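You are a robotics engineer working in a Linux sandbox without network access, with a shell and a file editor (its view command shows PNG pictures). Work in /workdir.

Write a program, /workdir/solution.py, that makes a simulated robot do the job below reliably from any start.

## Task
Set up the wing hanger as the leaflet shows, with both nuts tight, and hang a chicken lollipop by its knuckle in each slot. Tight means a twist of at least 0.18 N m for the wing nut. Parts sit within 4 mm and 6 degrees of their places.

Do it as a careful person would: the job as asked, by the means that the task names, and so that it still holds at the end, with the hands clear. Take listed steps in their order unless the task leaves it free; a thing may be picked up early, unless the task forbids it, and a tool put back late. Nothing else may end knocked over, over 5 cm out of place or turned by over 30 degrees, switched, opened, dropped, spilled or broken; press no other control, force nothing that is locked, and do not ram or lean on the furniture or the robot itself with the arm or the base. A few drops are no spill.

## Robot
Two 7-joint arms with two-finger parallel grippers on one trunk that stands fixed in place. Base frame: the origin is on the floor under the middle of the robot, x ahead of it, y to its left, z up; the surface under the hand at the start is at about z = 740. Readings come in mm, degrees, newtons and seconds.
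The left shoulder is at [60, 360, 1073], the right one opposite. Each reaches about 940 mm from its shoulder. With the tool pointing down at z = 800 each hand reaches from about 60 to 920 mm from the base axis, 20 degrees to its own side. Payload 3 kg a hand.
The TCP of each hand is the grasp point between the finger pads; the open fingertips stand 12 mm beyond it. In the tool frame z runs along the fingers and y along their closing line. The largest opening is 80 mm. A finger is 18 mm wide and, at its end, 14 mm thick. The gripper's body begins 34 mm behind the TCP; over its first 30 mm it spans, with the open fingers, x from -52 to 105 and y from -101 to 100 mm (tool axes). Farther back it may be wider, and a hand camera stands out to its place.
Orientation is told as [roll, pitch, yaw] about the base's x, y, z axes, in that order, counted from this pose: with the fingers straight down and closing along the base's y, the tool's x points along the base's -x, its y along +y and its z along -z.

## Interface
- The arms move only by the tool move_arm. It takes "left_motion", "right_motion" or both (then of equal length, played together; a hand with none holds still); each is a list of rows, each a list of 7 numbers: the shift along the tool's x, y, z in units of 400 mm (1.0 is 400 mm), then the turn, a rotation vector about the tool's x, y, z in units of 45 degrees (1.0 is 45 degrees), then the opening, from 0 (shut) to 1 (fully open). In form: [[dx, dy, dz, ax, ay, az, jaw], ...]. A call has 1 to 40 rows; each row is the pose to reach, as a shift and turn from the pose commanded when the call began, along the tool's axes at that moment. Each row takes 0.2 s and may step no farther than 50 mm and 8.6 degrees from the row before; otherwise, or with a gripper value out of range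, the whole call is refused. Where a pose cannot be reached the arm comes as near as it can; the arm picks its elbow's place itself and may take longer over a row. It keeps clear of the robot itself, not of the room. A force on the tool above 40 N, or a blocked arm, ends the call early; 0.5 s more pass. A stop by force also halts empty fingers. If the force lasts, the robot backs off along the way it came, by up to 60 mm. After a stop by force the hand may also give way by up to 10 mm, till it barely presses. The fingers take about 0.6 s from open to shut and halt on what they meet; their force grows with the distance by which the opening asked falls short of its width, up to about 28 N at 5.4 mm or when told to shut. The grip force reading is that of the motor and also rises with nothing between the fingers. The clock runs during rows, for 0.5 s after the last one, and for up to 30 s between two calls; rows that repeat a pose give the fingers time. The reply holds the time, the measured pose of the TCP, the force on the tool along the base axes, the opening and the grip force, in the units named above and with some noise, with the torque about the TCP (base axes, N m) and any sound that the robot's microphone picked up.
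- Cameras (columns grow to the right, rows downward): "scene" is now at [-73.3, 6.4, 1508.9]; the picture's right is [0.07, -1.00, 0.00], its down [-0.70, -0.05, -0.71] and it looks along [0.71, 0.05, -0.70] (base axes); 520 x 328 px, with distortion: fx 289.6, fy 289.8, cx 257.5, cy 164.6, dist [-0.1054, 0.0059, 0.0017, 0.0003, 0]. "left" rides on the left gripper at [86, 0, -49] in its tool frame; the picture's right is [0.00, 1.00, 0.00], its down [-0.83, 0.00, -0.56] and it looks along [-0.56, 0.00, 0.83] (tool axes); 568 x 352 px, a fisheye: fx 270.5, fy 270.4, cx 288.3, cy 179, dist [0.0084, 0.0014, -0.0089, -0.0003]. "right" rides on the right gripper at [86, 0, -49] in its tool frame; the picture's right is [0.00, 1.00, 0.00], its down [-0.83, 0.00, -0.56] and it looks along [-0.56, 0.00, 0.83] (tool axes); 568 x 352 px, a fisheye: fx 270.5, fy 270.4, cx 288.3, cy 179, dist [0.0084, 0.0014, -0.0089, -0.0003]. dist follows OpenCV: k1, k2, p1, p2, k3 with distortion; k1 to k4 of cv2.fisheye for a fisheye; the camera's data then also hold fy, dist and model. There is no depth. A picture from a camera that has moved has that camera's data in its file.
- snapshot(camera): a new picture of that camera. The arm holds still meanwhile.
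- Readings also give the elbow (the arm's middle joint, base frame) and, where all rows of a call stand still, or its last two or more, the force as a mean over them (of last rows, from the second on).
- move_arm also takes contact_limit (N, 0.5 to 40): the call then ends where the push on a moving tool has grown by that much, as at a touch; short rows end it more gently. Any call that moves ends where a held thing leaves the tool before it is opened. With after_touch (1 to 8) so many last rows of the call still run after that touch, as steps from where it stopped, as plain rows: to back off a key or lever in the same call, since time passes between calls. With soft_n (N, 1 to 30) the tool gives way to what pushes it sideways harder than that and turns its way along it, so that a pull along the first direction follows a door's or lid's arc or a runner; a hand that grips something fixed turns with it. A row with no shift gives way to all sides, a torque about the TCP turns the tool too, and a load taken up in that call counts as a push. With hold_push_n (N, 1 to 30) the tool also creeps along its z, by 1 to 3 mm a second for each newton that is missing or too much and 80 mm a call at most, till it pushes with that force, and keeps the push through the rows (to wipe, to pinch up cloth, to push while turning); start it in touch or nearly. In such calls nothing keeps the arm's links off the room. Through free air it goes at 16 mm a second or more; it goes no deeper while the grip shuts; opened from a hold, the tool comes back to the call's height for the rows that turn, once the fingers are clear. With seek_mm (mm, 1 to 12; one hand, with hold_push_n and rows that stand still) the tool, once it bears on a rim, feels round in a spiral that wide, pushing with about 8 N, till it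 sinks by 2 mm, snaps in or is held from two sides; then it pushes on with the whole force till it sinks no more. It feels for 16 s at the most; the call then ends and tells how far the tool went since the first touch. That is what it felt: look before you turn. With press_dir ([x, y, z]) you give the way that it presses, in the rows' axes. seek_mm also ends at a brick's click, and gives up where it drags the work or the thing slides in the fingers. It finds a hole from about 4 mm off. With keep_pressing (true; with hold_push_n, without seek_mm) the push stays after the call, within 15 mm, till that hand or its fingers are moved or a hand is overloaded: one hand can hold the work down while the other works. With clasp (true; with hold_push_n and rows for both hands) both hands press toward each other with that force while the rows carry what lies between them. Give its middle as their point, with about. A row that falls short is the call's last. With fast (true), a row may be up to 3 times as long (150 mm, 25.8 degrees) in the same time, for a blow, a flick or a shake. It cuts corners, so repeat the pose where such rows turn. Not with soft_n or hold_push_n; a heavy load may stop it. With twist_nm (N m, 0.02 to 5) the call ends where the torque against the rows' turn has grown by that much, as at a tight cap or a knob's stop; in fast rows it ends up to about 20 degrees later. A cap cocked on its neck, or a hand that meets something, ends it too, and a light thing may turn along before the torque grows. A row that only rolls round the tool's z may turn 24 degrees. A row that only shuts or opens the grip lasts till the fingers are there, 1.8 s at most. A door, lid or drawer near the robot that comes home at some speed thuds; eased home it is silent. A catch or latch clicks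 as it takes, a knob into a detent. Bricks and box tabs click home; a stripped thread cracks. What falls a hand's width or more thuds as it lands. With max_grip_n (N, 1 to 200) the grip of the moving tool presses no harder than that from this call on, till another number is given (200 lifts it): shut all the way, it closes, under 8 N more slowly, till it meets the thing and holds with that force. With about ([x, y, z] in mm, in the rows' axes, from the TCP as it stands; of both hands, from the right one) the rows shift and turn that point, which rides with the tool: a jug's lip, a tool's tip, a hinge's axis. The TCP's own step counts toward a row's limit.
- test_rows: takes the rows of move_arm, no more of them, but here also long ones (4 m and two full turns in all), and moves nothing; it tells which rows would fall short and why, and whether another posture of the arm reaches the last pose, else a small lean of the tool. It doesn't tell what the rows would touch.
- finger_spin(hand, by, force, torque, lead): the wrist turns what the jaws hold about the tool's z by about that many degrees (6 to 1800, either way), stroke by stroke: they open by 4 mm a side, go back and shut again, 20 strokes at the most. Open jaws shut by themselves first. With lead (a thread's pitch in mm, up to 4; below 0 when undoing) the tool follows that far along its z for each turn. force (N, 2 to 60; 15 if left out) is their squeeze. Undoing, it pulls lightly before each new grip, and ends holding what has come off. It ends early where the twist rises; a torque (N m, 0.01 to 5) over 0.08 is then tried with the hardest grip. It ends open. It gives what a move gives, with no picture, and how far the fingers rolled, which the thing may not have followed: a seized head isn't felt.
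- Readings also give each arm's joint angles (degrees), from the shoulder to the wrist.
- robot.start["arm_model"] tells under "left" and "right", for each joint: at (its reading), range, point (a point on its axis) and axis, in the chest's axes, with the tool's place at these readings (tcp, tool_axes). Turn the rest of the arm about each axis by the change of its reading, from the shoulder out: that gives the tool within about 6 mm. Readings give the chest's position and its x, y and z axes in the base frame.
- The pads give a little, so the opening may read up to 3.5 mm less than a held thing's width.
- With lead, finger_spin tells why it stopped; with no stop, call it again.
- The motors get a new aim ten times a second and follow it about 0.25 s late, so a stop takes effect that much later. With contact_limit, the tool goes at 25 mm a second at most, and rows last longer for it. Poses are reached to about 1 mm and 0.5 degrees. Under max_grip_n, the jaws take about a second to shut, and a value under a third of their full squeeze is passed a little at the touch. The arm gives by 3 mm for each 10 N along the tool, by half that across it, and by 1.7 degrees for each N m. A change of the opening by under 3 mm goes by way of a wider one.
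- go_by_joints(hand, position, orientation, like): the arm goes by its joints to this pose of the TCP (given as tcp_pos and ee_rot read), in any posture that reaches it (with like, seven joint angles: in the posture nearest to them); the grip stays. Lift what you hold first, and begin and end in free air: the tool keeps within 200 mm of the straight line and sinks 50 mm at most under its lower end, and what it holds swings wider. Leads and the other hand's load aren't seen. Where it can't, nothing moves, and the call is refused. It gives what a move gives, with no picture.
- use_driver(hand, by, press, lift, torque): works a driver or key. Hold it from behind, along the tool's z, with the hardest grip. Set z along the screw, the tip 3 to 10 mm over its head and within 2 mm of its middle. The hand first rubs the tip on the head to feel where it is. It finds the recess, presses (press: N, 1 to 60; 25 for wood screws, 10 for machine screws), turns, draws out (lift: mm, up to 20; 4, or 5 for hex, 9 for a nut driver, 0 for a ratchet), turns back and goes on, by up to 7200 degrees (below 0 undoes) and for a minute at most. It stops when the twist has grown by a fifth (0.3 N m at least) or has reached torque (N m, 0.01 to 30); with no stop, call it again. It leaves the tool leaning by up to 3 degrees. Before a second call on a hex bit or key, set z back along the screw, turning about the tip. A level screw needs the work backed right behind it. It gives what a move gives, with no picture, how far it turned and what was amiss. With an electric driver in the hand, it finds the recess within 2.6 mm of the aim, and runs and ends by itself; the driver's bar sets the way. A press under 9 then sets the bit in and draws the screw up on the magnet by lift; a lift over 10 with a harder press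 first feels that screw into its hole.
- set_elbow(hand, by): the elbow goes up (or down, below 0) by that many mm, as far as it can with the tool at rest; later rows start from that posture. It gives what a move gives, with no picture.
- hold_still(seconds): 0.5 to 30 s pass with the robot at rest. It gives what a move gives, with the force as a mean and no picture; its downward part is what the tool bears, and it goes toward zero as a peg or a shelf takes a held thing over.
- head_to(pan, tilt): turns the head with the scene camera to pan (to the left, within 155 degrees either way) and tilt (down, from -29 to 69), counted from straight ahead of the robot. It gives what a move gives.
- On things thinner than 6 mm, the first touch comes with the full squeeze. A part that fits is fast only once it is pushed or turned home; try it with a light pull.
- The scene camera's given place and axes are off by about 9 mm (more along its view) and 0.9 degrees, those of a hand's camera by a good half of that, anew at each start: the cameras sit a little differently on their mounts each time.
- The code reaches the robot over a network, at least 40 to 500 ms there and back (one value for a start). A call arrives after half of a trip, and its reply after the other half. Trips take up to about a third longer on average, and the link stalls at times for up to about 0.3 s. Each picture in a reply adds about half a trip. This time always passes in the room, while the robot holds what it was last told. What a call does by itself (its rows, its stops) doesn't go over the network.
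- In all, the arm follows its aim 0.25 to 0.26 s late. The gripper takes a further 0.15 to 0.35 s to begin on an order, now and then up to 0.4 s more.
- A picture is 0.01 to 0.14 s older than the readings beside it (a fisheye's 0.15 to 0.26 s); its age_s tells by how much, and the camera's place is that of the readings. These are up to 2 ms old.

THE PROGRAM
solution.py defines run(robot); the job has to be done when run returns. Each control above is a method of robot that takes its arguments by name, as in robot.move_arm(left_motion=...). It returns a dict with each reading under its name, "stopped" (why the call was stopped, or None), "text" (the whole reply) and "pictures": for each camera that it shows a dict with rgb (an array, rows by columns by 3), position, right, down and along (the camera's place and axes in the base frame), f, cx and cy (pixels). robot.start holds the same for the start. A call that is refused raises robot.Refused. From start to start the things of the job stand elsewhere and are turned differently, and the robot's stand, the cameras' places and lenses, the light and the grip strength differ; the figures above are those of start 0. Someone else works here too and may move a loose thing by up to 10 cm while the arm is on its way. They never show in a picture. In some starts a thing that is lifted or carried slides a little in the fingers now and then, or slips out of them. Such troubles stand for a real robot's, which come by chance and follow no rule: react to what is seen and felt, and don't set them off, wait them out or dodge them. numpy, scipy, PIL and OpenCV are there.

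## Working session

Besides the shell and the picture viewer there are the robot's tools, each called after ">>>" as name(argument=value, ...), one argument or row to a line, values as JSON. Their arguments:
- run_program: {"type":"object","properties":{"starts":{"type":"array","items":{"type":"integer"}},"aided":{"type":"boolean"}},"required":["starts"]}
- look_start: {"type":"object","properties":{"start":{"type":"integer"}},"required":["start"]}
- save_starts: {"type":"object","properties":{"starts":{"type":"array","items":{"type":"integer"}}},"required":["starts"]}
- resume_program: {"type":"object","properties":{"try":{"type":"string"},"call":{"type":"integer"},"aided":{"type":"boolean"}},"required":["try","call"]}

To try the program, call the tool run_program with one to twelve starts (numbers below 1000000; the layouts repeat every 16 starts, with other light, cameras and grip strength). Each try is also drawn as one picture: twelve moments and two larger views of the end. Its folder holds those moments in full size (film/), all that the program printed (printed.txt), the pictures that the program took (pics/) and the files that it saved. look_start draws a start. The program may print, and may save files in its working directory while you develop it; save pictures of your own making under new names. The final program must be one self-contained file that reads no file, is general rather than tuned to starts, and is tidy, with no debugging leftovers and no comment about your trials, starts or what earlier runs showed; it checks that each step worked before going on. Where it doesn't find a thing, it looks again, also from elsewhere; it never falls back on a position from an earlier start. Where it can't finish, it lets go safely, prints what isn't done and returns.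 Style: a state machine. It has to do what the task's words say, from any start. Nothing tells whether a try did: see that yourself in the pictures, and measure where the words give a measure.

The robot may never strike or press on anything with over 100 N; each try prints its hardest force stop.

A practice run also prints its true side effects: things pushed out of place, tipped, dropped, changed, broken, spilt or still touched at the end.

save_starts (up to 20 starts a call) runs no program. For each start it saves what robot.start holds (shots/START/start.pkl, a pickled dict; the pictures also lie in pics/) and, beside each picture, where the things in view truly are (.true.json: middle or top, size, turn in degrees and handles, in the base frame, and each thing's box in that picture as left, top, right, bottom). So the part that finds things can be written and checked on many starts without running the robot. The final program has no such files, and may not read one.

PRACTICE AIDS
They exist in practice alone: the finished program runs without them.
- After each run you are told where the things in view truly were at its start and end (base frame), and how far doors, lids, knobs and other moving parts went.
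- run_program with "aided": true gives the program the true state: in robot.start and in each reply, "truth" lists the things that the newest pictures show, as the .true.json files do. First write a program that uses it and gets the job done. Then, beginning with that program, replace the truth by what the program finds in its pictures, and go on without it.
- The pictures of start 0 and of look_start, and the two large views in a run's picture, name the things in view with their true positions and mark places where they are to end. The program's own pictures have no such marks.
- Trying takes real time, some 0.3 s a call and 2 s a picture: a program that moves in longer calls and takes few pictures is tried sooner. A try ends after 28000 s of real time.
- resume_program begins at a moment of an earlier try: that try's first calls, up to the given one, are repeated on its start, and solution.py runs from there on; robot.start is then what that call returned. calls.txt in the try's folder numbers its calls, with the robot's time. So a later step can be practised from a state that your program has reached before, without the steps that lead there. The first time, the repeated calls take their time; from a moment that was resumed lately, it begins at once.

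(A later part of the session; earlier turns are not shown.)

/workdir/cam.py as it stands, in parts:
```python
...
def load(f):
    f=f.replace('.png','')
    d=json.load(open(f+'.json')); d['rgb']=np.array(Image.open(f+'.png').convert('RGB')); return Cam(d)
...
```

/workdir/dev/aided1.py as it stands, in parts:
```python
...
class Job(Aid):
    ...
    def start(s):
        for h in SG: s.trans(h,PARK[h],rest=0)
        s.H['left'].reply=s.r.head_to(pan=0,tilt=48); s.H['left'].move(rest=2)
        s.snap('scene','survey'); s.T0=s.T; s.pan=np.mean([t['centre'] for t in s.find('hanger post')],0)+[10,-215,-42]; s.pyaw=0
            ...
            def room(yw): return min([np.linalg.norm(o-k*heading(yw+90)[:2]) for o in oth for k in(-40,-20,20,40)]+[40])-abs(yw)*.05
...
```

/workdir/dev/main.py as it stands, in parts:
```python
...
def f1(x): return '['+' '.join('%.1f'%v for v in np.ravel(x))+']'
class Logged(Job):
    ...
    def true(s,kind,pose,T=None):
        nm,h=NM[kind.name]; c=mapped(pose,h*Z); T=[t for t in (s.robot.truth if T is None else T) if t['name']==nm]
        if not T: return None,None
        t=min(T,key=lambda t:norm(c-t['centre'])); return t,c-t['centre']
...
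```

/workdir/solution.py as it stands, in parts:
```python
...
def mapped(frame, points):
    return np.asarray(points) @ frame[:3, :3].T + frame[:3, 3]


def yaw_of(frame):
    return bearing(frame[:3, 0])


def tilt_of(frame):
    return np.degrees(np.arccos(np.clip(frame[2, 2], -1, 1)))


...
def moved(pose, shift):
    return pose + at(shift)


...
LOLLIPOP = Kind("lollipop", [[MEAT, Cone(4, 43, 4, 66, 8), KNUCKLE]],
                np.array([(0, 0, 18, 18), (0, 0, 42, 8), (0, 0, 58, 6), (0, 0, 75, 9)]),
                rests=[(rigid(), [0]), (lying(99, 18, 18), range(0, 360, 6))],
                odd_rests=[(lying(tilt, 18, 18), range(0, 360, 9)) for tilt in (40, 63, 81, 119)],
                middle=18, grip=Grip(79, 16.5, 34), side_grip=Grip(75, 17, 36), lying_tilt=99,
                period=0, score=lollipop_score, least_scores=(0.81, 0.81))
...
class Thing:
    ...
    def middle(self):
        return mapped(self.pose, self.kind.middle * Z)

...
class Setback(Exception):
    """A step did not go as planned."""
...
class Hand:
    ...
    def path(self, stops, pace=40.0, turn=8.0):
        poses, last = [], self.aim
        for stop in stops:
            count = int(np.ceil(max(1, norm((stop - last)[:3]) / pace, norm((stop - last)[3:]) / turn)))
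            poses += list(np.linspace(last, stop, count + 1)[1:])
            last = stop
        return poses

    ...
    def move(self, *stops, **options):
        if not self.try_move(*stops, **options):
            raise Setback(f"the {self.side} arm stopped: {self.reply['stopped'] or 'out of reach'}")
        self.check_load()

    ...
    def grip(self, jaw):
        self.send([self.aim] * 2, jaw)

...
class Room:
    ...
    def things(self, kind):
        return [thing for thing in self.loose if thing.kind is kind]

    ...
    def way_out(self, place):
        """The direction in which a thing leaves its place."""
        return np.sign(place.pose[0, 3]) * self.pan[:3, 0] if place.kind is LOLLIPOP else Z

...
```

```bash
cd /workdir; cat src/p6.py
```

```text
from p5 import *


# ---------------------------------------------------------------------------------------------------- the job

TABLE_MIDDLE = np.array([650.0, 0.0, 740 + BOARD_THICKNESS])
CALIBRATION_POSES = np.array([(-40, 30, 240, 0, 0, 0), (-40, -20, 165, 20, 0, 22), (-10, 80, 160, 75, 10, 0),
                              (-20, 60, 150, 0, 20, 0), (-100, 40, 150, 0, -22, 0), (-40, 120, 165, -20, 0, -22),
                              (0, 120, 165, -85, -5, 0)], float)
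FIRST_LOOKS = {POST: [(-40, 215)], NUT: [(-170, 310)], RAIL: [(-170, 60)],
               LOLLIPOP: [(-150, -230), (-150, -440), (70, -440), (70, -230)]}
ZONES = list(product((-170, 50), range(-440, 441, 220)))
HOVER = 58.0
TIGHT_ENOUGH, TIGHTEN_TO = 0.24, 0.30
SETBACKS_PER_PLACE, SETBACKS_IN_ALL = 12, 50


class State(Enum):
    CALIBRATE = auto()
    SURVEY = auto()
    CHOOSE = auto()
    SEARCH = auto()
    EXAMINE = auto()
    PICK = auto()
    SET_DOWN = auto()
    INSTALL = auto()
    TIGHTEN = auto()
    CHECK = auto()
    ADJUST = auto()
    RECOVER = auto()
    DRAW_FORWARD = auto()
    PUSH_BACK = auto()
    INSPECT = auto()
    FINISH = auto()
    DONE = auto()


class Job:
    """The state machine. Each state is the method of its name, which gives the next state or raises a Setback."""

    def __init__(self, robot):
        self.robot = robot
        self.hands = [Hand(robot, "right"), Hand(robot, "left")]
        self.hand = self.hands[0]
        self.room = Room()
        self.planner = Planner(self.room, self.hands)
        self.place = self.room.places[0]
        self.plan = None
        self.examined = None        # the thing that has just been measured from close by
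        self.lost_at = None         # where a thing has just gone missing
        self.drawn_from = None      # where the hanger belongs, while it is drawn forward
        self.failed_in = None
        self.setbacks = 0

    def run(self):
        state = State.CALIBRATE
        while state is not State.DONE:
            try:
                state = getattr(self, state.name.lower())()
            except (Setback, self.robot.Refused, np.linalg.LinAlgError) as trouble:
                print(f"{self.place.name}: {trouble}")
                self.failed_in = state
                self.setbacks += 1
                self.place.setbacks += 1
                state = State.RECOVER if self.setbacks < SETBACKS_IN_ALL else State.FINISH

    # ------------------------------------------------------------------------------------------------ states

    def calibrate(self):
        """Finds the pan and the leaflet, and how each hand's camera sits on its mount."""
        for hand in self.hands:
            hand.park()
        self.robot.head_to(pan=(0, 20, -20)[self.setbacks % 3], tilt=48)
        self.hand.move(rest=2)
        scene = View(self.robot.snapshot(camera="scene")["pictures"]["scene"])
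        pan = seen_pan = find_pan(scene, TABLE_MIDDLE, 330)
        for hand in self.hands:
            self.hand = hand
            pan = self.calibrate_camera(hand, pan)
            hand.park()
        leaflet = find_leaflet(scene, seen_pan, pan)
        self.room.origin = self.room.pan = pan
        if leaflet is not None:
            self.room.leaflet = balls_at(leaflet, LEAFLET_BALLS)
        return State.SURVEY

    def survey(self):
        """Looks beside and before the pan for the parts and the lollipops."""
        for kind, zones in FIRST_LOOKS.items():
            for zone in zones:
                self.scan(kind, self.room.point(*zone))
            if kind is POST:
                feet = [post.pose[:3, 3] for post in self.room.things(POST) if post.upright]
                self.room.holder = np.vstack([self.room.holder] + [balls_along(a, b, 24) for a, b in product(feet, feet)
                                                                   if apart(a, b) < 100])
        return State.CHOOSE

    def choose(self):
        """Takes the next place in the leaflet's order and plans how to fill it."""
        empty = [place for place in self.room.places if not place.filled]
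        hopeful = [place for place in empty if place.kind is empty[0].kind and place.setbacks < SETBACKS_PER_PLACE]
        if not hopeful:
            return State.PUSH_BACK if self.drawn_from is not None else State.FINISH if empty else State.INSPECT
        self.place = hopeful[0]
        self.plan = self.planner.plan(self.place, self.examined, self.hand)
        if self.plan is None:
            return State.SEARCH
        return State.PICK if self.plan.thing is self.examined else State.EXAMINE

    def search(self):
        """Looks over the whole table for a thing that can be reached, each time from a little elsewhere."""
        kind, offset = self.place.kind, self.elsewhere(45)
        zones = [zone for zone in ZONES if self.room.floors(kind, self.room.point(*zone))]
        for zone in sorted(zones, key=lambda zone: cdist([zone], FIRST_LOOKS[kind]).min()):
            if self.scan(kind, self.room.point(*zone) + offset) and self.planner.plan(self.place, None, None):
                return State.CHOOSE
        self.room.misses = []
        if self.room.rail.filled and self.drawn_from is None:
            return State.DRAW_FORWARD
        self.place.setbacks += 3
        raise Setback(f"no {kind.name} is to be found within reach")

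    def examine(self):
        """Measures the chosen thing and its neighbours from close by; for the rail, which hides it, the hanger too."""
        thing, room, hand = self.plan.thing, self.room, self.use(self.plan.hand)
        if thing.kind is RAIL:
            room.pan = room.hanger_in(self.look_twice(hand, room.pan[:3, 3], room.board + 190), RAIL)
        middle = thing.balls[:, :3].mean(0) + self.elsewhere(14 if room.misses else 0)
        top = (thing.balls[:, 2] + thing.balls[:, 3]).max()
        views = self.look_twice(hand, middle, max(top + 65, room.board + 112))
        room.loose.remove(thing)
        found = room.find(thing.kind, views, thing.middle, 95 if thing.kind is LOLLIPOP else 40, close=True)
        self.examined = min(found, default=None, key=lambda other: apart(other.middle, thing.middle))
        if self.examined is None or apart(self.examined.middle, thing.middle) > 30:
            room.misses.append(thing.middle)
            self.lost_at = thing.middle
            raise Setback(f"the {thing.kind.name} is not where it was seen")
        return State.CHOOSE

    def pick(self):
        plan, hand, thing = self.plan, self.use(self.plan.hand), self.plan.thing
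        self.examined, self.lost_at = None, thing.middle
        self.travel(hand, up(plan.pick, HOVER), plan.grip.opening)
        self.room.loose.remove(thing)
        if likeness(thing.shape, [hand.look()], thing.pose, grid(2, 1), 1).max() < 0.12:
            raise Setback(f"the {thing.kind.name} has been moved")

        hand.settle(up(plan.pick, HOVER), plan.load)
        if hand.touch((9 - HOVER) * Z, 4, pace=5) and hand.pose[2] > max(plan.pick[2] + 9, thing.bottom + 16):
            raise Setback(f"something is in the way of the fingers at the {thing.kind.name}")
        if thing.upright:
            hand.settle(plan.pick, plan.load)
        elif hand.touch((plan.pick[2] - 1 - hand.pose[2]) * Z, 2.5, pace=2):
            hand.move(up(hand.aim, 0.7))
        hand.grip(0)
        if not hand.holds(plan.grip):
            raise Setback(f"the fingers missed the {thing.kind.name}")

        hand.load, self.lost_at = plan.load, None
        hand.move(up(hand.aim, 25), up(hand.aim, HOVER), pace=15)
        return State.SET_DOWN if plan.result else State.INSTALL

    def set_down(self):
        """Puts the load on its spot, to be taken from there in another way."""
        plan, hand = self.plan, self.hand
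        self.travel(hand, up(plan.put, 22))
        hand.touch(-34 * Z, 2.5, pace=2.5)
        hand.move(up(hand.aim, 0.6))
        self.let_go(hand, plan.grip.opening)
        self.room.loose.append(plan.result)
        return State.CHOOSE

    def install(self):
        """Takes a last look at the hanger and at the load, and puts the load into its place."""
        hand, place, room, plan = self.hand, self.place, self.room, self.plan
        seat = room.seat(place)
        goal = moved(tool_pose(seat @ plan.hold, plan.put[3]), room.staging(place))
        self.travel(hand, goal, via=room.way_in(place) if apart(hand.aim, goal) > 120 else [])
        if not hand.holds(plan.grip):
            raise Setback(f"the {place.kind.name} slipped out")
        view = hand.look()
        pan = room.pan if place.kind is RAIL else room.hanger_in([view], place.kind)
        if apart((pan @ place.pose)[:3, 3], seat[:3, 3]) > 4:
            room.pan = pan
            raise Setback("the hanger has been moved")
        place.plan, place.twist = plan, 0.0
        return self.put_in(tool_pose(seat @ plan.hold @ inverse(slide_in_hand(hand.load, view)), plan.put[3]))

    def tighten(self):
        """Runs the nut in the hand down its thread by half turns, then tightens it to a measured twist."""
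        hand, place, last_yaw = self.hand, self.place, self.plan.put[3] - HALF_TURN / 2
        lowest = self.room.seat(place)[2, 3] + NUT.grip.height + 2.5
        unloaded = 0.0
        for _ in range(22):
            if not hand.holds(NUT.grip):
                raise Setback("the fingers missed the nut's wings")
            sink = np.clip(hand.aim[2] - lowest, 0, 0.5)
            if not hand.roll(min(HALF_TURN, hand.aim[3] - last_yaw), sink, twist_nm=0.1):
                break
            hand.grip(44)
            if not hand.roll(-HALF_TURN, rest=2):
                raise Setback("the hand could not turn back")
            unloaded = hand.reading("ft_torque")[2]
            hand.grip(0)
        else:
            raise Setback("the nut does not get tight")
        twists = [0.0]
        while place.twist < TIGHTEN_TO and len(twists) < 50 and hand.aim[3] > last_yaw - 45 and hand.gap < 7:
            hand.roll(2, rest=2)
            twists.append(hand.reading("ft_torque")[2] - unloaded)
            place.twist = max(place.twist, np.mean(twists[-2:]))
        self.let_go(hand, 44)
        return State.CHECK

    def check(self):
        """Looks whether the thing sits in its place, and where the hanger stands now."""
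        hand, place, room = self.use(self.plan.hand), self.place, self.room
        views = self.look_twice(hand, room.seat(place)[:3, 3], room.board + 190)
        room.pan = room.hanger_in(views, place.kind)
        self.examined = room.at_place(place, views)
        place.filled = room.sits(self.examined, place) and (place.kind is not NUT or place.twist > TIGHT_ENOUGH)
        if self.examined is None:
            self.lost_at = room.seat(place)[:3, 3]
            raise Setback("it is not in its place")
        if place.filled:
            room.tidy()
            return State.CHOOSE
        place.setbacks += 2
        return State.ADJUST if place.setbacks < SETBACKS_PER_PLACE else State.CHOOSE

    def adjust(self):
        """Takes hold again of a thing that is nearly in its place, or not yet tight, and repeats the last step."""
        hand, plan, thing = self.hand, self.plan, self.examined
        grasp = tool_pose(thing.pose @ plan.hold, plan.put[3])
        if thing.kind is NUT:
            grasp = at(grasp[:3] + Z, plan.put[3] + wrap(yaw_of(thing.pose) - plan.put[3] - 10, 180) + 10)
        self.take_again(plan, grasp, 44 if thing.kind is NUT else plan.grip.opening)
        if thing.kind is NUT:
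            self.place.twist = 0.0
            return State.TIGHTEN
        hand.load = plan.load
        hand.move(up(hand.aim, 6), pace=5)
        return self.put_in(tool_pose(self.room.seat(self.place) @ plan.hold, plan.put[3]))

    def recover(self):
        """Gets the hand clear after a setback, and finds out how things stand."""
        hand, room, self.examined = self.hand, self.room, None
        if room.origin is None:
            return State.CALIBRATE if self.setbacks < 4 else State.FINISH
        if self.failed_in in (State.PICK, State.SET_DOWN):
            self.planner.failed_poses.append(self.plan.pick if self.failed_in is State.PICK else self.plan.put)
        hand.try_move(rest=2)
        if hand.load and hand.holds(self.plan.grip):
            hand.move(level(hand.aim, max(hand.aim[2], room.board + 170)), pace=20)
            if self.failed_in is State.INSTALL and self.place.setbacks % 3:
                return State.INSTALL
            self.plan = self.planner.unloading(self.plan)
            return State.SET_DOWN
        if hand.load or self.failed_in is State.TIGHTEN:
            self.lost_at = hand.pose[:3]
        at_place = (self.failed_in in (State.INSTALL, State.TIGHTEN, State.ADJUST)
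                    and apart(hand.pose, room.seat(self.place)[:3, 3]) < 20)
        self.let_go(hand, hand.jaw or min(hand.gap + 24, OPEN))
        if at_place:
            self.lost_at = None
            return State.CHECK
        if self.failed_in is State.SURVEY:
            return State.SURVEY if self.setbacks < 4 else State.CHOOSE
        lost_at, self.lost_at = self.lost_at, None
        if lost_at is not None:
            self.scan(self.plan.thing.kind, lost_at)
        return State.CHOOSE

    def draw_forward(self):
        """Slides the hanger toward the robot as far as there is room, to get at what may have fallen behind it."""
        room, hanger = self.room, balls_at(self.room.pan, PAN_BALLS)
        print(f"{self.place.name}: looking behind the hanger for a {self.place.kind.name}")
        self.drawn_from, shift = room.pan, np.zeros(3)
        while norm(shift) < 115 and all(spacing(hanger + [*shift, 0], thing.balls) > 15 for thing in room.loose
                                        if mapped(inverse(room.pan), thing.middle)[0] < -70):
            shift -= 5 * room.pan[:3, 0]
        self.slide_hanger(shift)
        return State.CHOOSE

    def push_back(self):
        """Slides the hanger back to where it stood."""
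        self.slide_hanger(self.drawn_from[:3, 3] - self.room.pan[:3, 3])
        if apart(self.drawn_from[:3, 3], self.room.pan[:3, 3]) > 10:
            raise Setback("the hanger is not back where it stood")
        self.drawn_from = None
        return State.CHOOSE

    def inspect(self):
        """Looks the finished hanger over; whatever seems to have left its place is checked again."""
        room = self.room
        for side in (1, -1):
            places = [place for place in room.places
                      if place.kind in (NUT, LOLLIPOP) and place.pose[1, 3] * side > 0 and not place.inspected]
            if places:
                centre = mapped(room.pan, (0, 70 * side, 0))
                views = self.look_twice(self.use(self.nearest_hand(centre)), centre, room.board + 200)
                room.pan = room.hanger_in(views, LOLLIPOP)
            for place in places:
                place.inspected = True
                if not room.sits(room.at_place(place, views), place):
                    self.place, self.plan = place, place.plan
                    return State.CHECK
        return State.FINISH

    def finish(self):
        """Lets go, takes the hands away and tells what is not done."""
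        hand = self.hand
        try:
            if hand.load:
                hand.try_move(level(hand.aim, self.room.board), pace=4, contact_limit=3)
            if hand.jaw < OPEN:
                self.let_go(hand, max(hand.jaw, hand.gap + 14))
            hand.park()
        except (Setback, self.robot.Refused) as trouble:
            print(f"could not take the hand away: {trouble}")
        undone = [place.name for place in self.room.places if not place.filled]
        print("Not done: " + ", ".join(undone) if undone else "The hanger is set up and every slot holds a lollipop.")
        return State.DONE

    # ------------------------------------------------------------------------------------------------ moving

    def use(self, hand):
        """Makes this the working hand, with the other one out of the way."""
        if hand is not self.hand:
            self.hand.park()
            self.hand = hand
        return hand

    def nearest_hand(self, point):
        return min(self.hands, key=lambda hand: apart(hand.shoulder, point) - 20 * (hand is self.hand))

    def travel(self, hand, goal, jaw=None, via=()):
        """Takes the hand up, across and down to the goal, no higher than it takes to clear everything."""
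        board, balls = self.room.board, self.room.balls()
        below = (hand.load.balls[:, 2] + hand.load.balls[:, 3]).max() if hand.load else 0
        least = 60 if hand.load and apart(hand.aim, goal) < 120 else 100 + max(12, below)
        for height in board + np.r_[least:HIGHEST_CARRY:8, HIGHEST_CARRY]:
            start, end = (level(pose, max(pose[2], height)) for pose in (hand.aim, goal))
            corners = [hand.drawn_in(at((*point[:2], end[2]), *end[3:]), 3) for point in via]
            way = np.vstack([np.linspace(a, b, 25) for a, b in zip([start, *corners], [*corners, end])])
            if all(clearance(balls, hand.drawn_in(pose, 3), OPEN, hand.load) > 14 for pose in way):
                break
        if start[2] > hand.aim[2] + 1:
            hand.move(start, jaw=jaw, pace=30)
        hand.glide(*corners, *[end] * 2 * bool(end[2] > goal[2] + 1), goal, jaw=jaw, rest=2)

    def let_go(self, hand, opening):
        hand.load = None
        hand.grip(opening)
        rise = np.clip(self.room.board + 190 - hand.aim[2], 0, HOVER)
        hand.move(hand.aim, up(hand.aim, rise / 3), up(hand.aim, rise), pace=20)

    def take_again(self, plan, grasp, opening):
        """Takes hold of a thing on the hanger in the way in which it was put there."""
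        hand = self.use(plan.hand)
        self.travel(hand, up(grasp, 30), opening)
        hand.touch(-26 * Z, 4, pace=5)
        hand.settle(grasp, plan.load)
        hand.grip(0)
        if not hand.holds(plan.grip):
            raise Setback(f"the fingers missed the {plan.thing.kind.name}")

    def slide_hanger(self, shift):
        """Slides the whole hanger over the board by the rail's handle."""
        room, plan = self.room, self.room.rail.plan
        hand = self.use(plan.hand)
        room.pan = room.hanger_in(self.look_twice(hand, room.pan[:3, 3], room.board + 190), NUT)
        self.take_again(plan, tool_pose(room.seat(room.rail) @ plan.hold, plan.put[3]), plan.grip.opening)
        start = hand.pose
        hand.touch(shift * [1, 1, 0], 18, pace=4)
        room.pan = rigid((hand.pose - start)[:3] * [1, 1, 0]) @ room.pan
        self.let_go(hand, plan.grip.opening)
        room.pan = room.hanger_in(self.look_twice(hand, room.pan[:3, 3], room.board + 190), NUT)

    def put_in(self, put):
        """Brings the load the last bit of the way into its place; gives the next state."""
        hand, kind = self.hand, self.place.kind
        if kind is LOLLIPOP:
            self.hang(hand, put)
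        else:
            self.push_home(hand, put, FITS[kind])
        if kind is NUT:
            hand.load = None
            return State.TIGHTEN
        self.let_go(hand, 27 if kind is LOLLIPOP else kind.grip.opening)
        return State.CHECK

    def push_home(self, hand, put, how):
        """Lowers the load into its place; if it bears on the rim, the hand pushes harder, then feels for the hole."""
        def home():
            return hand.pose[2] < put[2] + how.left + how.slack

        above = up(put, how.depth + 5)
        hand.settle(above, hand.load)
        for force, pace in ((how.force, 4), (9, 3)):
            hand.touch((put[2] + how.left - 7 - hand.aim[2]) * Z, force, pace)
            if home():
                return
        hand.seek(how.force + 4)
        if not home():
            hand.try_move(level(hand.aim, above[2]), pace=10)
            raise Setback("it does not go into its place")

    def hang(self, hand, put):
        """Slides the lollipop's bone into the slot and lowers the knuckle onto the rail."""
        outward, along = self.room.way_out(self.place), self.room.pan[:3, 1]
        for aside in (0.0, 1.8, -1.8):
            entry = moved(put, SLOT_APPROACH * outward + aside * along + 8 * Z)
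            hand.settle(entry, hand.load)
            hand.touch(-(SLOT_APPROACH + 1.2) * outward, 3, pace=4.4)
            if (hand.pose - put)[:3] @ outward < 4:
                hand.touch(-14 * Z, 2.5, pace=3)
                return
            hand.move(entry, pace=10)
        raise Setback("the bone does not go into the slot")

    # ------------------------------------------------------------------------------------------------ looking

    def calibrate_camera(self, hand, pan):
        """Fits the pan and the camera's mount to pictures from several sides; gives the pan's pose."""
        views = []
        for pose in CALIBRATION_POSES * [1, hand.sign, 1, hand.sign, 1, hand.sign]:
            if pan is None:
                raise Setback("the drip pan is not to be found")
            hand.glide(hand.drawn_in(moved(pose, pan[:3, 3])), rest=2)
            views.append(hand.look())
            if len(views) == 1:
                pan = find_pan(views[0], pan[:3, 3], 110)
        pan_spread, mount_spread = [20, 20, 10, 0, 0, 5], [10, 10, 10, 1, 1, 1]
        pan, change = fit(PAN_SHAPE, views, pan, pan_spread + mount_spread, (16, 12, 8, 5, 3, 2, 2, 1.5))
        if min(likeness(PAN_SHAPE, [view], pan)[0] for view in views) < 0.45:
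            raise Setback("the pictures of the drip pan do not agree")
        hand.mount = change[6:]
        return pan

    def elsewhere(self, distance):
        """A level shift of the point of view that is another one after each setback."""
        return distance * heading(130 * self.place.setbacks)

    def look_twice(self, hand, point, height, pitch=0.0):
        """Two pictures of a point, from its left and its right."""
        middle = min(point[1], self.room.origin[1, 3] + LEFT_END - 62)
        poses = [at((point[0] - 18, middle + y, height), 0, pitch) for y in (42, -42)]
        shift = max((hand.drawn_in(pose) - pose for pose in poses), key=norm)
        views, balls = [], self.room.balls()
        for pose in sorted(poses + shift, key=lambda pose: apart(pose, hand.aim)):
            while clearance(balls, pose, OPEN) < 15:
                pose = moved(pose, (-4, 0, 6))
            self.travel(hand, pose, OPEN)
            views.append(hand.look())
        return views

    def scan(self, kind, centre):
        """Notes the things of a kind that are around a point."""
        room = self.room
        near_edge = mapped(inverse(room.origin), centre)[0] < -100
        views = self.look_twice(self.use(self.nearest_hand(centre)), centre, room.board + 190, 10 * near_edge)
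        return room.find(kind, views, centre, 170, close=False)


def slide_in_hand(load, view):
    """How the view shows the load to have slid in the fingers, in the tool's frame; a small slide is left to touch."""
    expected = view.tool @ load.pose
    _, change = fit(load.kind.shape, [view], expected, [1, 0, 4, 0, 4, 0], (12, 9, 7, 5, 3, 2, 2), pivot=view.tool)
    slide = nudge(change)
    return slide if np.abs(load.carried_by(slide).balls - load.balls).max() > 4 else np.eye(4)


def run(robot):
    Job(robot).run()
```

```bash
cd /workdir; cat dev/res.py dev/res.json dev/stub_res.py dev/stub_full.py dev/stub_drop.py dev/drop.py dev/drop.json build.py dev/ed.py dev/sum.sh; ls runs | tail -20
```

```text
"""Dev-only: goes on from a set-up hanger and lets lollipops go near it, to exercise the recovery."""
import main,json,pickle,una; from main import *
class Res(Logged):
    def __init__(s,robot):
        s.cfg=json.load(open('/workdir/dev/res.json')); old=pickle.load(open('/workdir/shots/0/start.pkl','rb'))
        robot.start={**old,**robot.start}
        super().__init__(robot); s.todo=list(s.cfg['drops']); s.now=None
    def calibrate(s):
        c=s.cfg; r=s.room; P=una.load('/workdir/runs/'+c['try']); pan=una.calibrate(P,rigid((*c['pan'],750)))
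        for h in s.hands: h.mount=next(p['mount'] for p in P.values() if p['cam']==h.side); h.park()
        f=sorted(una.glob.glob('/workdir/runs/'+c['try']+'/pics/*scene.png'))[1]; p=json.load(open(f[:-4]+'.json')); p['rgb']=np.array(una.Image.open(f).convert('RGB')); v=View(p)
        r.leaflet=balls_at(find_leaflet(v,find_pan(v,TABLE_MIDDLE,330),pan),LEAFLET_BALLS); r.origin=r.pan=pan
        r.holder=balls_along(r.point(-45,215),r.point(25,215),24)
        for p in r.places[:5]: p.filled=p.inspected=True
        h=s.hands[1]; seat=r.seat(r.rail); put=min(holds(h,RAIL,seat,0),key=lambda q:abs(h.winding(q)))
        r.rail.plan=Plan(0,h,Thing(RAIL,seat),RAIL.grip,put,put,hold=inverse(seat)@tool_frame(put))
        s.slots=r.places[5:]; r.places=r.places[:5]; ZONES[:]=[(-170,0),(50,0)]; r.tidy=lambda:None
        return State.SURVEY
    def survey(s):
        for z in FIRST_LOOKS[LOLLIPOP][:s.cfg.get('zones',4)]: s.scan(LOLLIPOP,s.room.point(*z))
        s.stock=s.room.loose; s.room.loose=[]; s.leaf=s.room.leaflet; return State.CHOOSE
    def nxt(s):
        r=s.room; s.now=s.todo.pop(0); r.places.append(s.slots[s.now[0]]); s.dropped=False; s.drawn_from=None
        s.stock.sort(key=lambda t:-t.middle[1]); r.loose=[s.stock.pop(0)]; r.leaflet=np.vstack([s.leaf]+[t.balls for t in s.stock])
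    def choose(s):
        if s.now and s.dropped and not s.cfg['recover']: s.room.places.pop()
        st=super().choose() if s.now else State.INSPECT
        if st in(State.INSPECT,State.FINISH) and s.todo:
            s.room.places=[p for p in s.room.places if p.filled]; s.nxt(); return State.CHOOSE
        return st
    def put_in(s,put):
        if not s.dropped and s.now[1] is not None:
            s.dropped=True; h=s.hand; o=s.room.way_out(s.place); h.move(moved(put,s.now[1]*o+s.now[2]*Z),rest=2)
            print('FORCED DROP',s.now,f1(h.pose)); h.grip(h.gap+10); h.grip(0); raise Setback('dropped')
        return super().put_in(put)
    def after(s,n):
        super().after(n); o=s.room.origin[:3,3]
        if n in('draw_forward','push_back'): print('   pan now',f1(s.room.pan[:3,3]-o),'%.1f'%yaw_of(s.room.pan),[(t['name'],t['centre'],t['yaw'],t['tilt']) for t in s.robot.truth if t['name'] in('drip pan','slotted rail')])
        if n in('recover','search'):
            print('   true',[(f1(np.array(t['centre'])-o),t['yaw'],t['tilt']) for t in s.robot.truth if 'lolli' in t['name'] and t['centre'][1]>o[1]-165 and t['centre'][2]<825])
            print('   seen',[(f1(mapped(t.pose,42*Z)-o),int(t.direction),int(tilt_of(t.pose)),round(float(t.score),2)) for t in s.room.things(LOLLIPOP)])
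{"try":"037_start104","pan":[680,60],"recover":false,"drops":[[0,47,8],[2,47,8],[3,58,90],[1,47,14],[4,47,8],[6,47,14],[7,58,90]]}
import sys, traceback; sys.path.insert(0,'/workdir/dev')
import main as m, res
def run(robot):
    out=sys.stdout; sys.stdout=open('log.txt','w',buffering=1)
    try: j=m.run(robot,res.Res); print('undone',[p.name for p in j.room.places if not p.filled][:2],'setbacks',j.setbacks,file=out)
    except Exception: traceback.print_exc(file=sys.stdout); print('CRASH',file=out)
    sys.stdout=out
import sys, traceback; sys.path.insert(0,'/workdir/dev')
import main as m
def run(robot):
    out=sys.stdout; sys.stdout=open('log.txt','w',buffering=1)
    try: j=m.run(robot); print('undone',[p.name for p in j.room.places if not p.filled][:2],'setbacks',j.setbacks,file=out)
    except Exception: traceback.print_exc(file=sys.stdout); print('CRASH',file=out)
    sys.stdout=out
import sys, traceback; sys.path.insert(0,'/workdir/dev')
import main as m, drop
def run(robot):
    out=sys.stdout; sys.stdout=open('log.txt','w',buffering=1)
    try: j=m.run(robot,drop.Drop); print('undone',[p.name for p in j.room.places if not p.filled][:2],'setbacks',j.setbacks,file=out)
    except Exception: traceback.print_exc(file=sys.stdout); print('CRASH',file=out)
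    sys.stdout=out
"""Dev-only: drops things on purpose to exercise the recovery."""
import main,json; from main import *
class Drop(Logged):
    def __init__(s,robot):
        super().__init__(robot); s.cfg=json.load(open('/workdir/dev/drop.json')); s.rng=np.random.default_rng(int(abs(np.sum(robot.start['left_tcp_pos'])*10))); s.done={}; s.count=0
    def survey(s):
        keep=dict(FIRST_LOOKS)
        if s.cfg['until']<=5: FIRST_LOOKS.pop(LOLLIPOP)
        try: return super().survey()
        finally: FIRST_LOOKS.update(keep)
    def choose(s):
        P=s.room.places
        if s.cfg.get('skip_nuts') and P[2].filled and not P[3].filled:
            s.room.leaflet=np.vstack([s.room.leaflet]+[t.balls for t in s.room.things(NUT)]); P[3].filled=P[4].filled=True
        if all(p.filled for p in P[:s.cfg['until']]) or s.setbacks>s.cfg.get('most',14): return State.FINISH
        return super().choose()
    def pick(s):
        st=super().pick(); k=s.plan.thing.kind.name; h=s.hand; i=s.room.places.index(s.place)
        if i in s.cfg['drop'] and s.done.get(i,0)<1:
            s.done[i]=1
            if s.rng.random()<s.cfg.get('mid',0.25):
                z=s.room.board+112+s.plan.grip.height; h.move(level(h.aim,z)); f=s.rng.uniform(.2,.7); h.glide(level(h.aim*(1-f)+f*s.plan.put,z))
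            else: h.move(up(s.plan.pick,s.rng.uniform(35,110)))
            print('FORCED DROP',k,f1(h.pose),'lift %.0f'%(h.pose[2]-s.plan.pick[2])); h.grip(h.gap+10); h.grip(0); s.show=k; raise Setback('dropped')
        return st
    def after(s,n):
        super().after(n)
        if n=='recover' and s.room.origin is not None:
            k=s.place.kind; o=s.room.origin[:3,3]
            print('   true',[(f1(np.array(t['centre'])-o),t['yaw'],t['tilt']) for t in s.robot.truth if t['name']==NM[k.name][0] and (t['tilt']>4 or k is not LOLLIPOP)])
            print('   seen',[(f1(mapped(t.pose,NM[k.name][1]*Z)-o),int(tilt_of(t.pose)),round(float(t.score),2)) for t in s.room.things(k) if not t.upright or k is not LOLLIPOP])
{"until":3,"drop":[0,1,2],"most":9,"skip_nuts":false,"mid":0.25}
"""Joins src/p1..p6 into one file."""
import re,sys
parts=[re.sub(r'^from p\d import \*\n+','',open(f'/workdir/src/p{k}.py').read(),flags=re.M).strip('\n') for k in range(1,7)]
open(sys.argv[1] if len(sys.argv)>1 else '/workdir/dev/sol.py','w').write('\n\n\n'.join(parts)+'\n')
def sub(f,*pairs):
    s=open(f).read()
    for a,b in zip(pairs[::2],pairs[1::2]):
        assert s.count(a)==1,(f,a,s.count(a)); s=s.replace(a,b)
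    open(f,'w').write(s)
for d in "$@"; do echo "== $d"; grep -v TOUCH $d/log.txt | python3 -c "
import sys,re
L=sys.stdin.read().split('\n')
for i,l in enumerate(L):
    if re.search(r'^the |RECOVER|SEARCH|ADJUST|>>|REFUSED|lay |stand |relay |twist|END|Not done|Traceback|Error|SLID|^   (post|nut|rail|lollipop) |at \w+ NO',l): print(l[:215])
"; done
033_start23
034_start66
034_start78
034_start79
035_start69
035_start74
035_start76
036_start65
036_start70
036_start71
037_start104
037_start107
037_start99
038_start110
038_start111
038_start96
038_start98
039_start110
040_start110
041_start104
```

```bash
cd /workdir; cat dev/main.py; python3 - <<'E'
import json,glob,collections
f=glob.glob('/workdir/shots/0/**/*scene*.true.json',recursive=True); print(f)
if f:
    d=json.load(open(f[0])); d=d if isinstance(d,list) else d.get('things',d)
    print(collections.Counter(t['name'] for t in d))
E
```

```text
"""Dev-only: runs the job with logging against the truth (the job itself never reads it)."""
import sys,time; sys.path[:0]=['/workdir/dev']
import sol; from sol import *
from rec import Rec
NM={'post':('hanger post',58.5),'rail':('slotted rail',11),'nut':('wing nut',10),'lollipop':('chicken lollipop',42)}
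def f1(x): return '['+' '.join('%.1f'%v for v in np.ravel(x))+']'
class Logged(Job):
    def __init__(s,robot):
        super().__init__(robot); robot.job=s; s.all={}
        for st in State:
            if st is not State.DONE: setattr(s,st.name.lower(),s.wrap(st.name.lower()))
    def wrap(s,n):
        f=getattr(s,n)
        def g():
            s.robot.tag=n+' '+s.place.name
            if n not in('choose',): print('%.0fs [%d] %s'%(s.robot.last['time'],s.robot.calls,n.upper()),s.place.name if n in('examine','search') else '',s.desc() if n=='pick' else '')
            s.before(n); r=f(); s.after(n); return r
        return g
    def before(s,n): pass
    def desc(s):
        p=s.plan; return '%s %s %s > %s cost %.0f'%(p.hand.side,'' if not p.result else 'relay' if p.thing.upright else 'stand' if p.result.upright else 'lay',f1(p.pick),f1(p.put),p.cost)
    def true(s,kind,pose,T=None):
        nm,h=NM[kind.name]; c=mapped(pose,h*Z); T=[t for t in (s.robot.truth if T is None else T) if t['name']==nm]
        if not T: return None,None
        t=min(T,key=lambda t:norm(c-t['centre'])); return t,c-t['centre']
    def err(s,th):
        t,e=s.true(th.kind,th.pose)
        if t is None: return ''
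        return 'err %s'%f1(e)+(' dyaw %.1f'%wrap(yaw_of(th.pose)-t['yaw'],th.kind.period) if th.kind.period and th.upright else '')+(' tilt %d/%d'%(tilt_of(th.pose),t['tilt']) if t['tilt']>1 or tilt_of(th.pose)>2 else '')
    def after(s,n):
        r=s.room
        if n=='calibrate': print('  pan',f1(r.pan[:3,3]),'%.2f'%yaw_of(r.pan),[f1(h.mount) for h in s.hands],'leaflet',len(r.leaflet))
        if n=='survey':
            for k in FIRST_LOOKS: print('  ',k.name,[(int(t.middle[0]-r.pan[0,3]),int(t.middle[1]-r.pan[1,3]),round(float(t.score),2))+(() if t.upright else ('L%d'%bearing(t.pose[:3,2]),)) for t in r.things(k)])
        if n=='examine': print('   score %.2f'%s.examined.score,s.err(s.examined))
        if n=='tighten': print('   twist %.2f'%s.place.twist)
def run(robot,cls=Logged):
    robot=Rec(robot); j=cls(robot); r=j.room; a0,h0,s0=r.at_place,r.hanger_in,sol.slide_in_hand
    def at_place(place,views):
        th=a0(place,views); k=place.kind; seat=r.seat(place); sh=[KNUCKLE] if k is LOLLIPOP else k.shape; t,e=j.true(k,seat)
        print('   at',k.name,'NO' if th is None else 'like %.2f miss %s'%(likeness(sh,views,th.pose)[0],f1(th.pose[:3,3]-seat[:3,3])),'' if t is None else 'true %s tilt %d'%(f1(-e),t['tilt'])); return th
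    def hanger_in(views,kind):
        p=h0(views,kind); T=[t for t in robot.truth if t['name'] in('drip pan','slotted rail') and abs(t['centre'][0]-p[0,3])<40]
        print('   hanger',len(views),'kept' if p is r.pan else 'moved '+f1((p-r.pan)[:2,3]),'%.1f'%yaw_of(p),' '.join('%s err %s'%(t['name'][-4:],f1(p[:2,3]-t['centre'][:2])) for t in T)); return p
    def slide_in_hand(L,view):
        m=s0(L,view); t,e=j.true(L.kind,view.tool@L.pose); c=mapped(L.pose,NM[L.kind.name][1]*Z)
        print('   in hand:','' if m[0,3]==0 else 'SLID %s ry %.1f'%(f1(mapped(m,c)-c),Rotation.from_matrix(m[:3,:3]).as_rotvec(degrees=True)[1]),'' if t is None else 'true %s tilt %d'%(f1(-e@view.tool[:3,:3]),t['tilt'])); return m
    r.at_place,r.hanger_in,sol.slide_in_hand=at_place,hanger_in,slide_in_hand
    try: j.run()
    finally: sol.slide_in_hand=s0
    print('END %.0fs'%robot.last['time'],'calls',robot.calls,'pics',robot.n,'setbacks',j.setbacks); return j
['/workdir/shots/0/pics/000_scene.true.json']
Counter({'chicken lollipop': 8, 'hanger post': 2, 'wing nut': 2, 'slotted rail': 1, 'steel dish': 1, 'yellow prep board': 1, 'drip pan': 1})
```

```bash
cd /workdir; cat > dev/behind.py <<'E'
"""Dev-only: lets a lollipop go at the mouth of a slot, to exercise the recovery."""
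import main,json; from main import *
class Behind(Logged):
    def __init__(s,robot):
        super().__init__(robot); s.rng=np.random.default_rng(int(abs(np.sum(robot.start['left_tcp_pos'])*10)))
        s.cfg=json.load(open('/workdir/dev/behind.json')); s.which=[int(s.rng.choice(c)) for c in s.cfg['choices']]
    def put_in(s,put):
        i=s.room.places.index(s.place)
        if i in s.which:
            s.which.remove(i); h=s.hand; o=s.room.way_out(s.place); h.move(moved(put,47*o+s.rng.choice(s.cfg['heights'])*Z),rest=2)
            print('FORCED DROP',i,f1(h.pose)); h.grip(h.gap+10); h.grip(0); raise Setback('dropped')
        return super().put_in(put)
    def after(s,n):
        super().after(n)
        if s.room.origin is None: return
        o=s.room.origin[:3,3]
        if n in('draw_forward','push_back'): print('>>   pan now',f1(s.room.pan[:3,3]-o),'%.1f'%yaw_of(s.room.pan),[(t['name'],f1(np.array(t['centre'])-o),t['yaw'],t['tilt']) for t in s.robot.truth if t['name'] in('drip pan','slotted rail')])
        if n in('recover','search'):
            print('>>   true',[(f1(np.array(t['centre'])-o),t['yaw'],t['tilt']) for t in s.robot.truth if 'lolli' in t['name'] and t['centre'][1]>o[1]-165 and t['centre'][2]<825])
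            print('>>   seen',[(f1(mapped(t.pose,42*Z)-o),int(t.direction),int(tilt_of(t.pose)),round(float(t.score),2)) for t in s.room.things(LOLLIPOP) if t.middle[1]>o[1]-165])
E
echo '{"choices":[[5,6,7,8]],"heights":[8,14]}' > dev/behind.json
sed 's/import main as m, drop/import main as m, behind/; s/drop\.Drop/behind.Behind/' dev/stub_drop.py > dev/stub_behind.py; python3 build.py; cat dev/rec.py; cp dev/stub_behind.py solution.py; python3 -c "
import sys; sys.path.insert(0,'/workdir/dev'); import behind"
```

```text
"""Dev-only: records pictures with truth, logs calls."""
import pickle, numpy as np
np.set_printoptions(precision=1,suppress=True,linewidth=200)
class Rec:
    def __init__(s,robot,save=True):
        s._r=robot; s.jf=open('joints.txt','w',buffering=1); s.start=robot.start; s.Refused=robot.Refused; s.f=None; s.tag=''; s.job=None; s.n=0; s.calls=0; s.truth=robot.start.get('truth') or []; s.last=robot.start
    def __getattr__(s,name):
        f=getattr(s._r,name)
        def g(**k):
            try: r=f(**k); s.calls+=1
            except s.Refused as e: print('   REFUSED',name,e); raise
            if name=='test_rows': return r
            if 'time' in r: s.last=r
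            if name=='snapshot':
                cam=k['camera']; d=dict(r['pictures'][cam]); T=r.get('truth') or []
                if isinstance(T,dict): T=T.get('things',T)
                s.truth=T; d.update(tag=s.tag,cam=cam,truth=T,call=s.calls,time=s.last['time'])
                if cam!='scene':
                    H=[h for h in s.job.hands if h.side==cam][0]; d.update(pose=H.pose,gap=H.gap,mount=H.mount.copy())
                if s.n%50==0: s.f=open('shots%02d.pkl'%(s.n//50),'wb')
                pickle.dump(d,s.f); s.f.flush()
                s.n+=1
            elif name in('move_arm','go_by_joints'):
                h=k.get('hand') or ('left' if 'left_motion' in k else 'right')
                print(s.calls,s.tag.split()[0] if name=='move_arm' else 'GBJ%.1f'%r['time'],h[0],*r[h+'_tcp_pos'],*r[h+'_ee_rot'][::-1],'G',r[h+'_finger_gap'],r[h+'_finger_force'],'E',*r[h+'_elbow'],'J',*r[h+'_joint angles'],file=s.jf)
                known=('hardest','stops so far','time','left_','right_','chest','head pan','left joints','right joints')
                ex=[l for l in r['text'].split('\n') if l and not l.startswith(known)]
                ex=[e.replace('the force on the tool changed by as much as was asked','TOUCH').replace('the commanded pose','cmd')[:200 if 'stopped in' not in e else 60] for e in ex]
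                if ex: print(f"   [{s.calls}] {r['time']:.0f}s",h[0],r[h+'_tcp_pos'],r[h+'_ee_rot'],'F',r[h+'_ft_force'],'T',r[h+'_ft_torque'],'gap',r[h+'_finger_gap'],'Ey',r[h+'_elbow'][1],'>>',ex)
            return r
        return g
def shots(path):
    import glob; o=[]
    for p in sorted(glob.glob(path+'/shots*.pkl')):
        with open(p,'rb') as f:
            while True:
                try: o.append(pickle.load(f))
                except Exception: break
    return o
```

>>> run_program(
  starts=[1,3,8,9],
  aided=true,
)

```text
start 1: the program ran to its end; ended at 1546 s after 965 calls; force stops 1, the hardest at 40 N; side effects: none; picture: runs/042_start1/film.png
truly, at the start (base frame, mm): hanger post middle [535.0, 225.0, 808.0], turned -90.0 degrees; hanger post middle [605.0, 225.0, 808.0], turned -90.0 degrees; slotted rail middle [394.0, 15.0, 761.0], turned -97.0 degrees; chicken lollipop middle [465.0, -393.0, 782.0], turned -35.0 degrees; chicken lollipop middle [485.0, -317.0, 796.0], turned -55.0 degrees; chicken lollipop middle [554.0, -300.0, 796.0], turned -90.0 degrees; chicken lollipop middle [623.0, -319.0, 796.0], turned 67.0 degrees; chicken lollipop middle [438.0, -235.0, 796.0], turned -74.0 degrees; chicken lollipop middle [496.0, -210.0, 796.0], turned 170.0 degrees; chicken lollipop middle [548.0, -245.0, 796.0], turned -87.0 degrees; chicken lollipop middle [569.0, -171.0, 792.0], turned -2.0 degrees; wing nut middle [361.0, 237.0, 760.0], turned -61.0 degrees; wing nut middle [381.0, 292.0, 760.0], turned -83.0 degrees; drip pan middle [580.0, 10.0, 766.0], turned -90.0 degrees; steel dish middle [520.0, -265.0, 756.0], turned -90.0 degrees; yellow prep board middle [520.0, 10.0, 755.0], turned -90.0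 degrees
truly, at the end (base frame, mm): hanger post middle [578.0, -115.0, 812.0], turned -93.0 degrees; hanger post middle [580.0, 135.0, 812.0], turned -93.0 degrees; slotted rail middle [578.0, 11.0, 865.0], turned -90.0 degrees; chicken lollipop middle [553.0, 81.0, 832.0], turned -36.0 degrees; chicken lollipop middle [604.0, -57.0, 832.0], turned -55.0 degrees; chicken lollipop middle [605.0, 33.0, 832.0], turned -91.0 degrees; chicken lollipop middle [604.0, -12.0, 832.0], turned 66.0 degrees; chicken lollipop middle [552.0, -57.0, 832.0], turned -138.0 degrees; chicken lollipop middle [552.0, -12.0, 832.0], turned 131.0 degrees; chicken lollipop middle [607.0, 79.0, 832.0], turned -133.0 degrees; chicken lollipop middle [553.0, 34.0, 832.0], turned -77.0 degrees; wing nut middle [578.0, -115.0, 868.0], turned -65.0 degrees; wing nut middle [580.0, 135.0, 868.0], turned -49.0 degrees; steel dish middle [520.0, -265.0, 756.0], turned -90.0 degrees; yellow drumette middle [670.0, -499.0, 759.0], turned -2.0 degrees; brown drumette middle [670.0, -438.0, 758.0], turned -176.0 degrees
undone [] setbacks 2

start 3: the program ran to its end; ended at 1329 s after 880 calls; force stops 0; side effects: none; picture: runs/042_start3/film.png
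truly, at the start (base frame, mm): hanger post middle [685.0, 225.0, 808.0], turned -90.0 degrees; hanger post middle [755.0, 225.0, 808.0], turned -90.0 degrees; slotted rail middle [580.0, 50.0, 761.0], turned -90.0 degrees; chicken lollipop middle [574.0, -362.0, 792.0], turned -45.0 degrees; chicken lollipop middle [637.0, -300.0, 796.0], turned -90.0 degrees; chicken lollipop middle [715.0, -358.0, 792.0], turned -138.0 degrees; chicken lollipop middle [787.0, -361.0, 792.0], turned -78.0 degrees; chicken lollipop middle [569.0, -230.0, 796.0], turned -90.0 degrees; chicken lollipop middle [599.0, -156.0, 792.0], turned 171.0 degrees; chicken lollipop middle [684.0, -220.0, 796.0], turned 149.0 degrees; chicken lollipop middle [760.0, -272.0, 796.0], turned 150.0 degrees; wing nut middle [536.0, 263.0, 760.0], turned 1.0 degrees; wing nut middle [494.0, 287.0, 750.0], turned -84.0 degrees; yellow prep board middle [670.0, 10.0, 755.0], turned -90.0 degrees; steel dish middle [670.0, -265.0, 756.0], turned -90.0 degrees; drip pan middle [730.0, 10.0, 766.0], turned -90.0 degrees
truly, at the end (base frame, mm): hanger post middle [729.0, -116.0, 812.0], turned -91.0 degrees; hanger post middle [723.0, 134.0, 812.0], turned -92.0 degrees; slotted rail middle [725.0, 8.0, 865.0], turned -89.0 degrees; chicken lollipop middle [698.0, 31.0, 832.0], turned -44.0 degrees; chicken lollipop middle [854.0, -56.0, 764.0], turned -88.0 degrees; chicken lollipop middle [697.0, 77.0, 832.0], turned -136.0 degrees; chicken lollipop middle [699.0, -15.0, 832.0], turned -77.0 degrees; chicken lollipop middle [751.0, 31.0, 832.0], turned -43.0 degrees; chicken lollipop middle [750.0, 77.0, 832.0], turned 127.0 degrees; chicken lollipop middle [753.0, -60.0, 832.0], turned 121.0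 degrees; chicken lollipop middle [752.0, -13.0, 832.0], turned 151.0 degrees; wing nut middle [729.0, -116.0, 868.0], turned 6.0 degrees; wing nut middle [723.0, 134.0, 868.0], turned -40.0 degrees; steel dish middle [670.0, -265.0, 756.0], turned -90.0 degrees
undone ['the lollipop in near slot 4'] setbacks 4

start 8: the program ran to its end; ended at 1258 s after 818 calls; force stops 0; side effects: none; picture: runs/042_start8/film.png
truly, at the start (base frame, mm): hanger post middle [635.0, 275.0, 808.0], turned -90.0 degrees; hanger post middle [705.0, 275.0, 808.0], turned -90.0 degrees; slotted rail middle [530.0, 100.0, 761.0], turned -90.0 degrees; chicken lollipop middle [440.0, -234.0, 782.0], turned -1.0 degrees; chicken lollipop middle [587.0, -250.0, 796.0], turned -90.0 degrees; chicken lollipop middle [654.0, -250.0, 796.0], turned -90.0 degrees; chicken lollipop middle [734.0, -333.0, 788.0], turned -77.0 degrees; chicken lollipop middle [503.0, -206.0, 796.0], turned -179.0 degrees; chicken lollipop middle [587.0, -120.0, 792.0], turned 101.0 degrees; chicken lollipop middle [654.0, -180.0, 796.0], turned -90.0 degrees; chicken lollipop middle [721.0, -180.0, 796.0], turned -90.0 degrees; wing nut middle [424.0, 278.0, 750.0], turned 81.0 degrees; wing nut middle [570.0, 381.0, 760.0], turned -168.0 degrees; steel dish middle [620.0, -215.0, 756.0], turned -90.0 degrees; yellow prep board middle [620.0, 60.0, 755.0], turned -90.0 degrees; drip pan middle [680.0, 60.0, 766.0], turned -90.0 degrees
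truly, at the end (base frame, mm): hanger post middle [678.0, -65.0, 812.0], turned -93.0 degrees; hanger post middle [678.0, 185.0, 812.0], turned -92.0 degrees; slotted rail middle [678.0, 60.0, 865.0], turned -90.0 degrees; chicken lollipop middle [652.0, 129.0, 832.0], turned 0.0 degrees; chicken lollipop middle [704.0, -10.0, 832.0], turned -90.0 degrees; chicken lollipop middle [705.0, 37.0, 832.0], turned -89.0 degrees; chicken lollipop middle [652.0, 37.0, 832.0], turned -79.0 degrees; chicken lollipop middle [652.0, -8.0, 832.0], turned 106.0 degrees; chicken lollipop middle [704.0, 129.0, 832.0], turned 86.0 degrees; chicken lollipop middle [704.0, 83.0, 832.0], turned -106.0 degrees; chicken lollipop middle [652.0, 83.0, 832.0], turned -30.0 degrees; wing nut middle [678.0, -65.0, 868.0], turned -59.0 degrees; wing nut middle [678.0, 185.0, 868.0], turned 145.0 degrees; steel dish middle [620.0, -215.0, 756.0], turned -90.0 degrees
undone [] setbacks 1

start 9: the program ran to its end; ended at 1268 s after 874 calls; force stops 0; side effects: none; picture: runs/042_start9/film.png
truly, at the start (base frame, mm): hanger post middle [585.0, 225.0, 808.0], turned -90.0 degrees; hanger post middle [655.0, 225.0, 808.0], turned -90.0 degrees; slotted rail middle [447.0, 72.0, 761.0], turned -75.0 degrees; chicken lollipop middle [470.0, -300.0, 796.0], turned -90.0 degrees; chicken lollipop middle [527.0, -303.0, 796.0], turned 35.0 degrees; chicken lollipop middle [604.0, -300.0, 796.0], turned -90.0 degrees; chicken lollipop middle [662.0, -281.0, 796.0], turned 147.0 degrees; chicken lollipop middle [440.0, -170.0, 792.0], turned -23.0 degrees; chicken lollipop middle [522.0, -154.0, 792.0], turned -41.0 degrees; chicken lollipop middle [604.0, -230.0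, 796.0], turned -90.0 degrees; chicken lollipop middle [729.0, -248.0, 792.0], turned -108.0 degrees; wing nut middle [395.0, 268.0, 750.0], turned -89.0 degrees; wing nut middle [470.0, 414.0, 747.0], turned 180.0 degrees; steel dish middle [570.0, -265.0, 756.0], turned -90.0 degrees; drip pan middle [630.0, 10.0, 766.0], turned -90.0 degrees; yellow prep board middle [570.0, 10.0, 755.0], turned -90.0 degrees
truly, at the end (base frame, mm): hanger post middle [625.0, -115.0, 812.0], turned -91.0 degrees; hanger post middle [624.0, 135.0, 812.0], turned -92.0 degrees; slotted rail middle [624.0, 9.0, 865.0], turned -90.0 degrees; chicken lollipop middle [596.0, 79.0, 832.0], turned -90.0 degrees; chicken lollipop middle [649.0, 32.0, 832.0], turned 35.0 degrees; chicken lollipop middle [650.0, -61.0, 832.0], turned -90.0 degrees; chicken lollipop middle [650.0, 80.0, 832.0], turned 148.0 degrees; chicken lollipop middle [597.0, 31.0, 832.0], turned -22.0 degrees; chicken lollipop middle [598.0, -59.0, 832.0], turned -176.0 degrees; chicken lollipop middle [650.0, -12.0, 832.0], turned -135.0 degrees; chicken lollipop middle [598.0, -15.0, 832.0], turned -108.0 degrees; wing nut middle [625.0, -115.0, 868.0], turned -58.0 degrees; wing nut middle [624.0, 135.0, 868.0], turned -43.0 degrees; steel dish middle [570.0, -265.0, 756.0], turned -90.0 degrees
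undone [] setbacks 1
```

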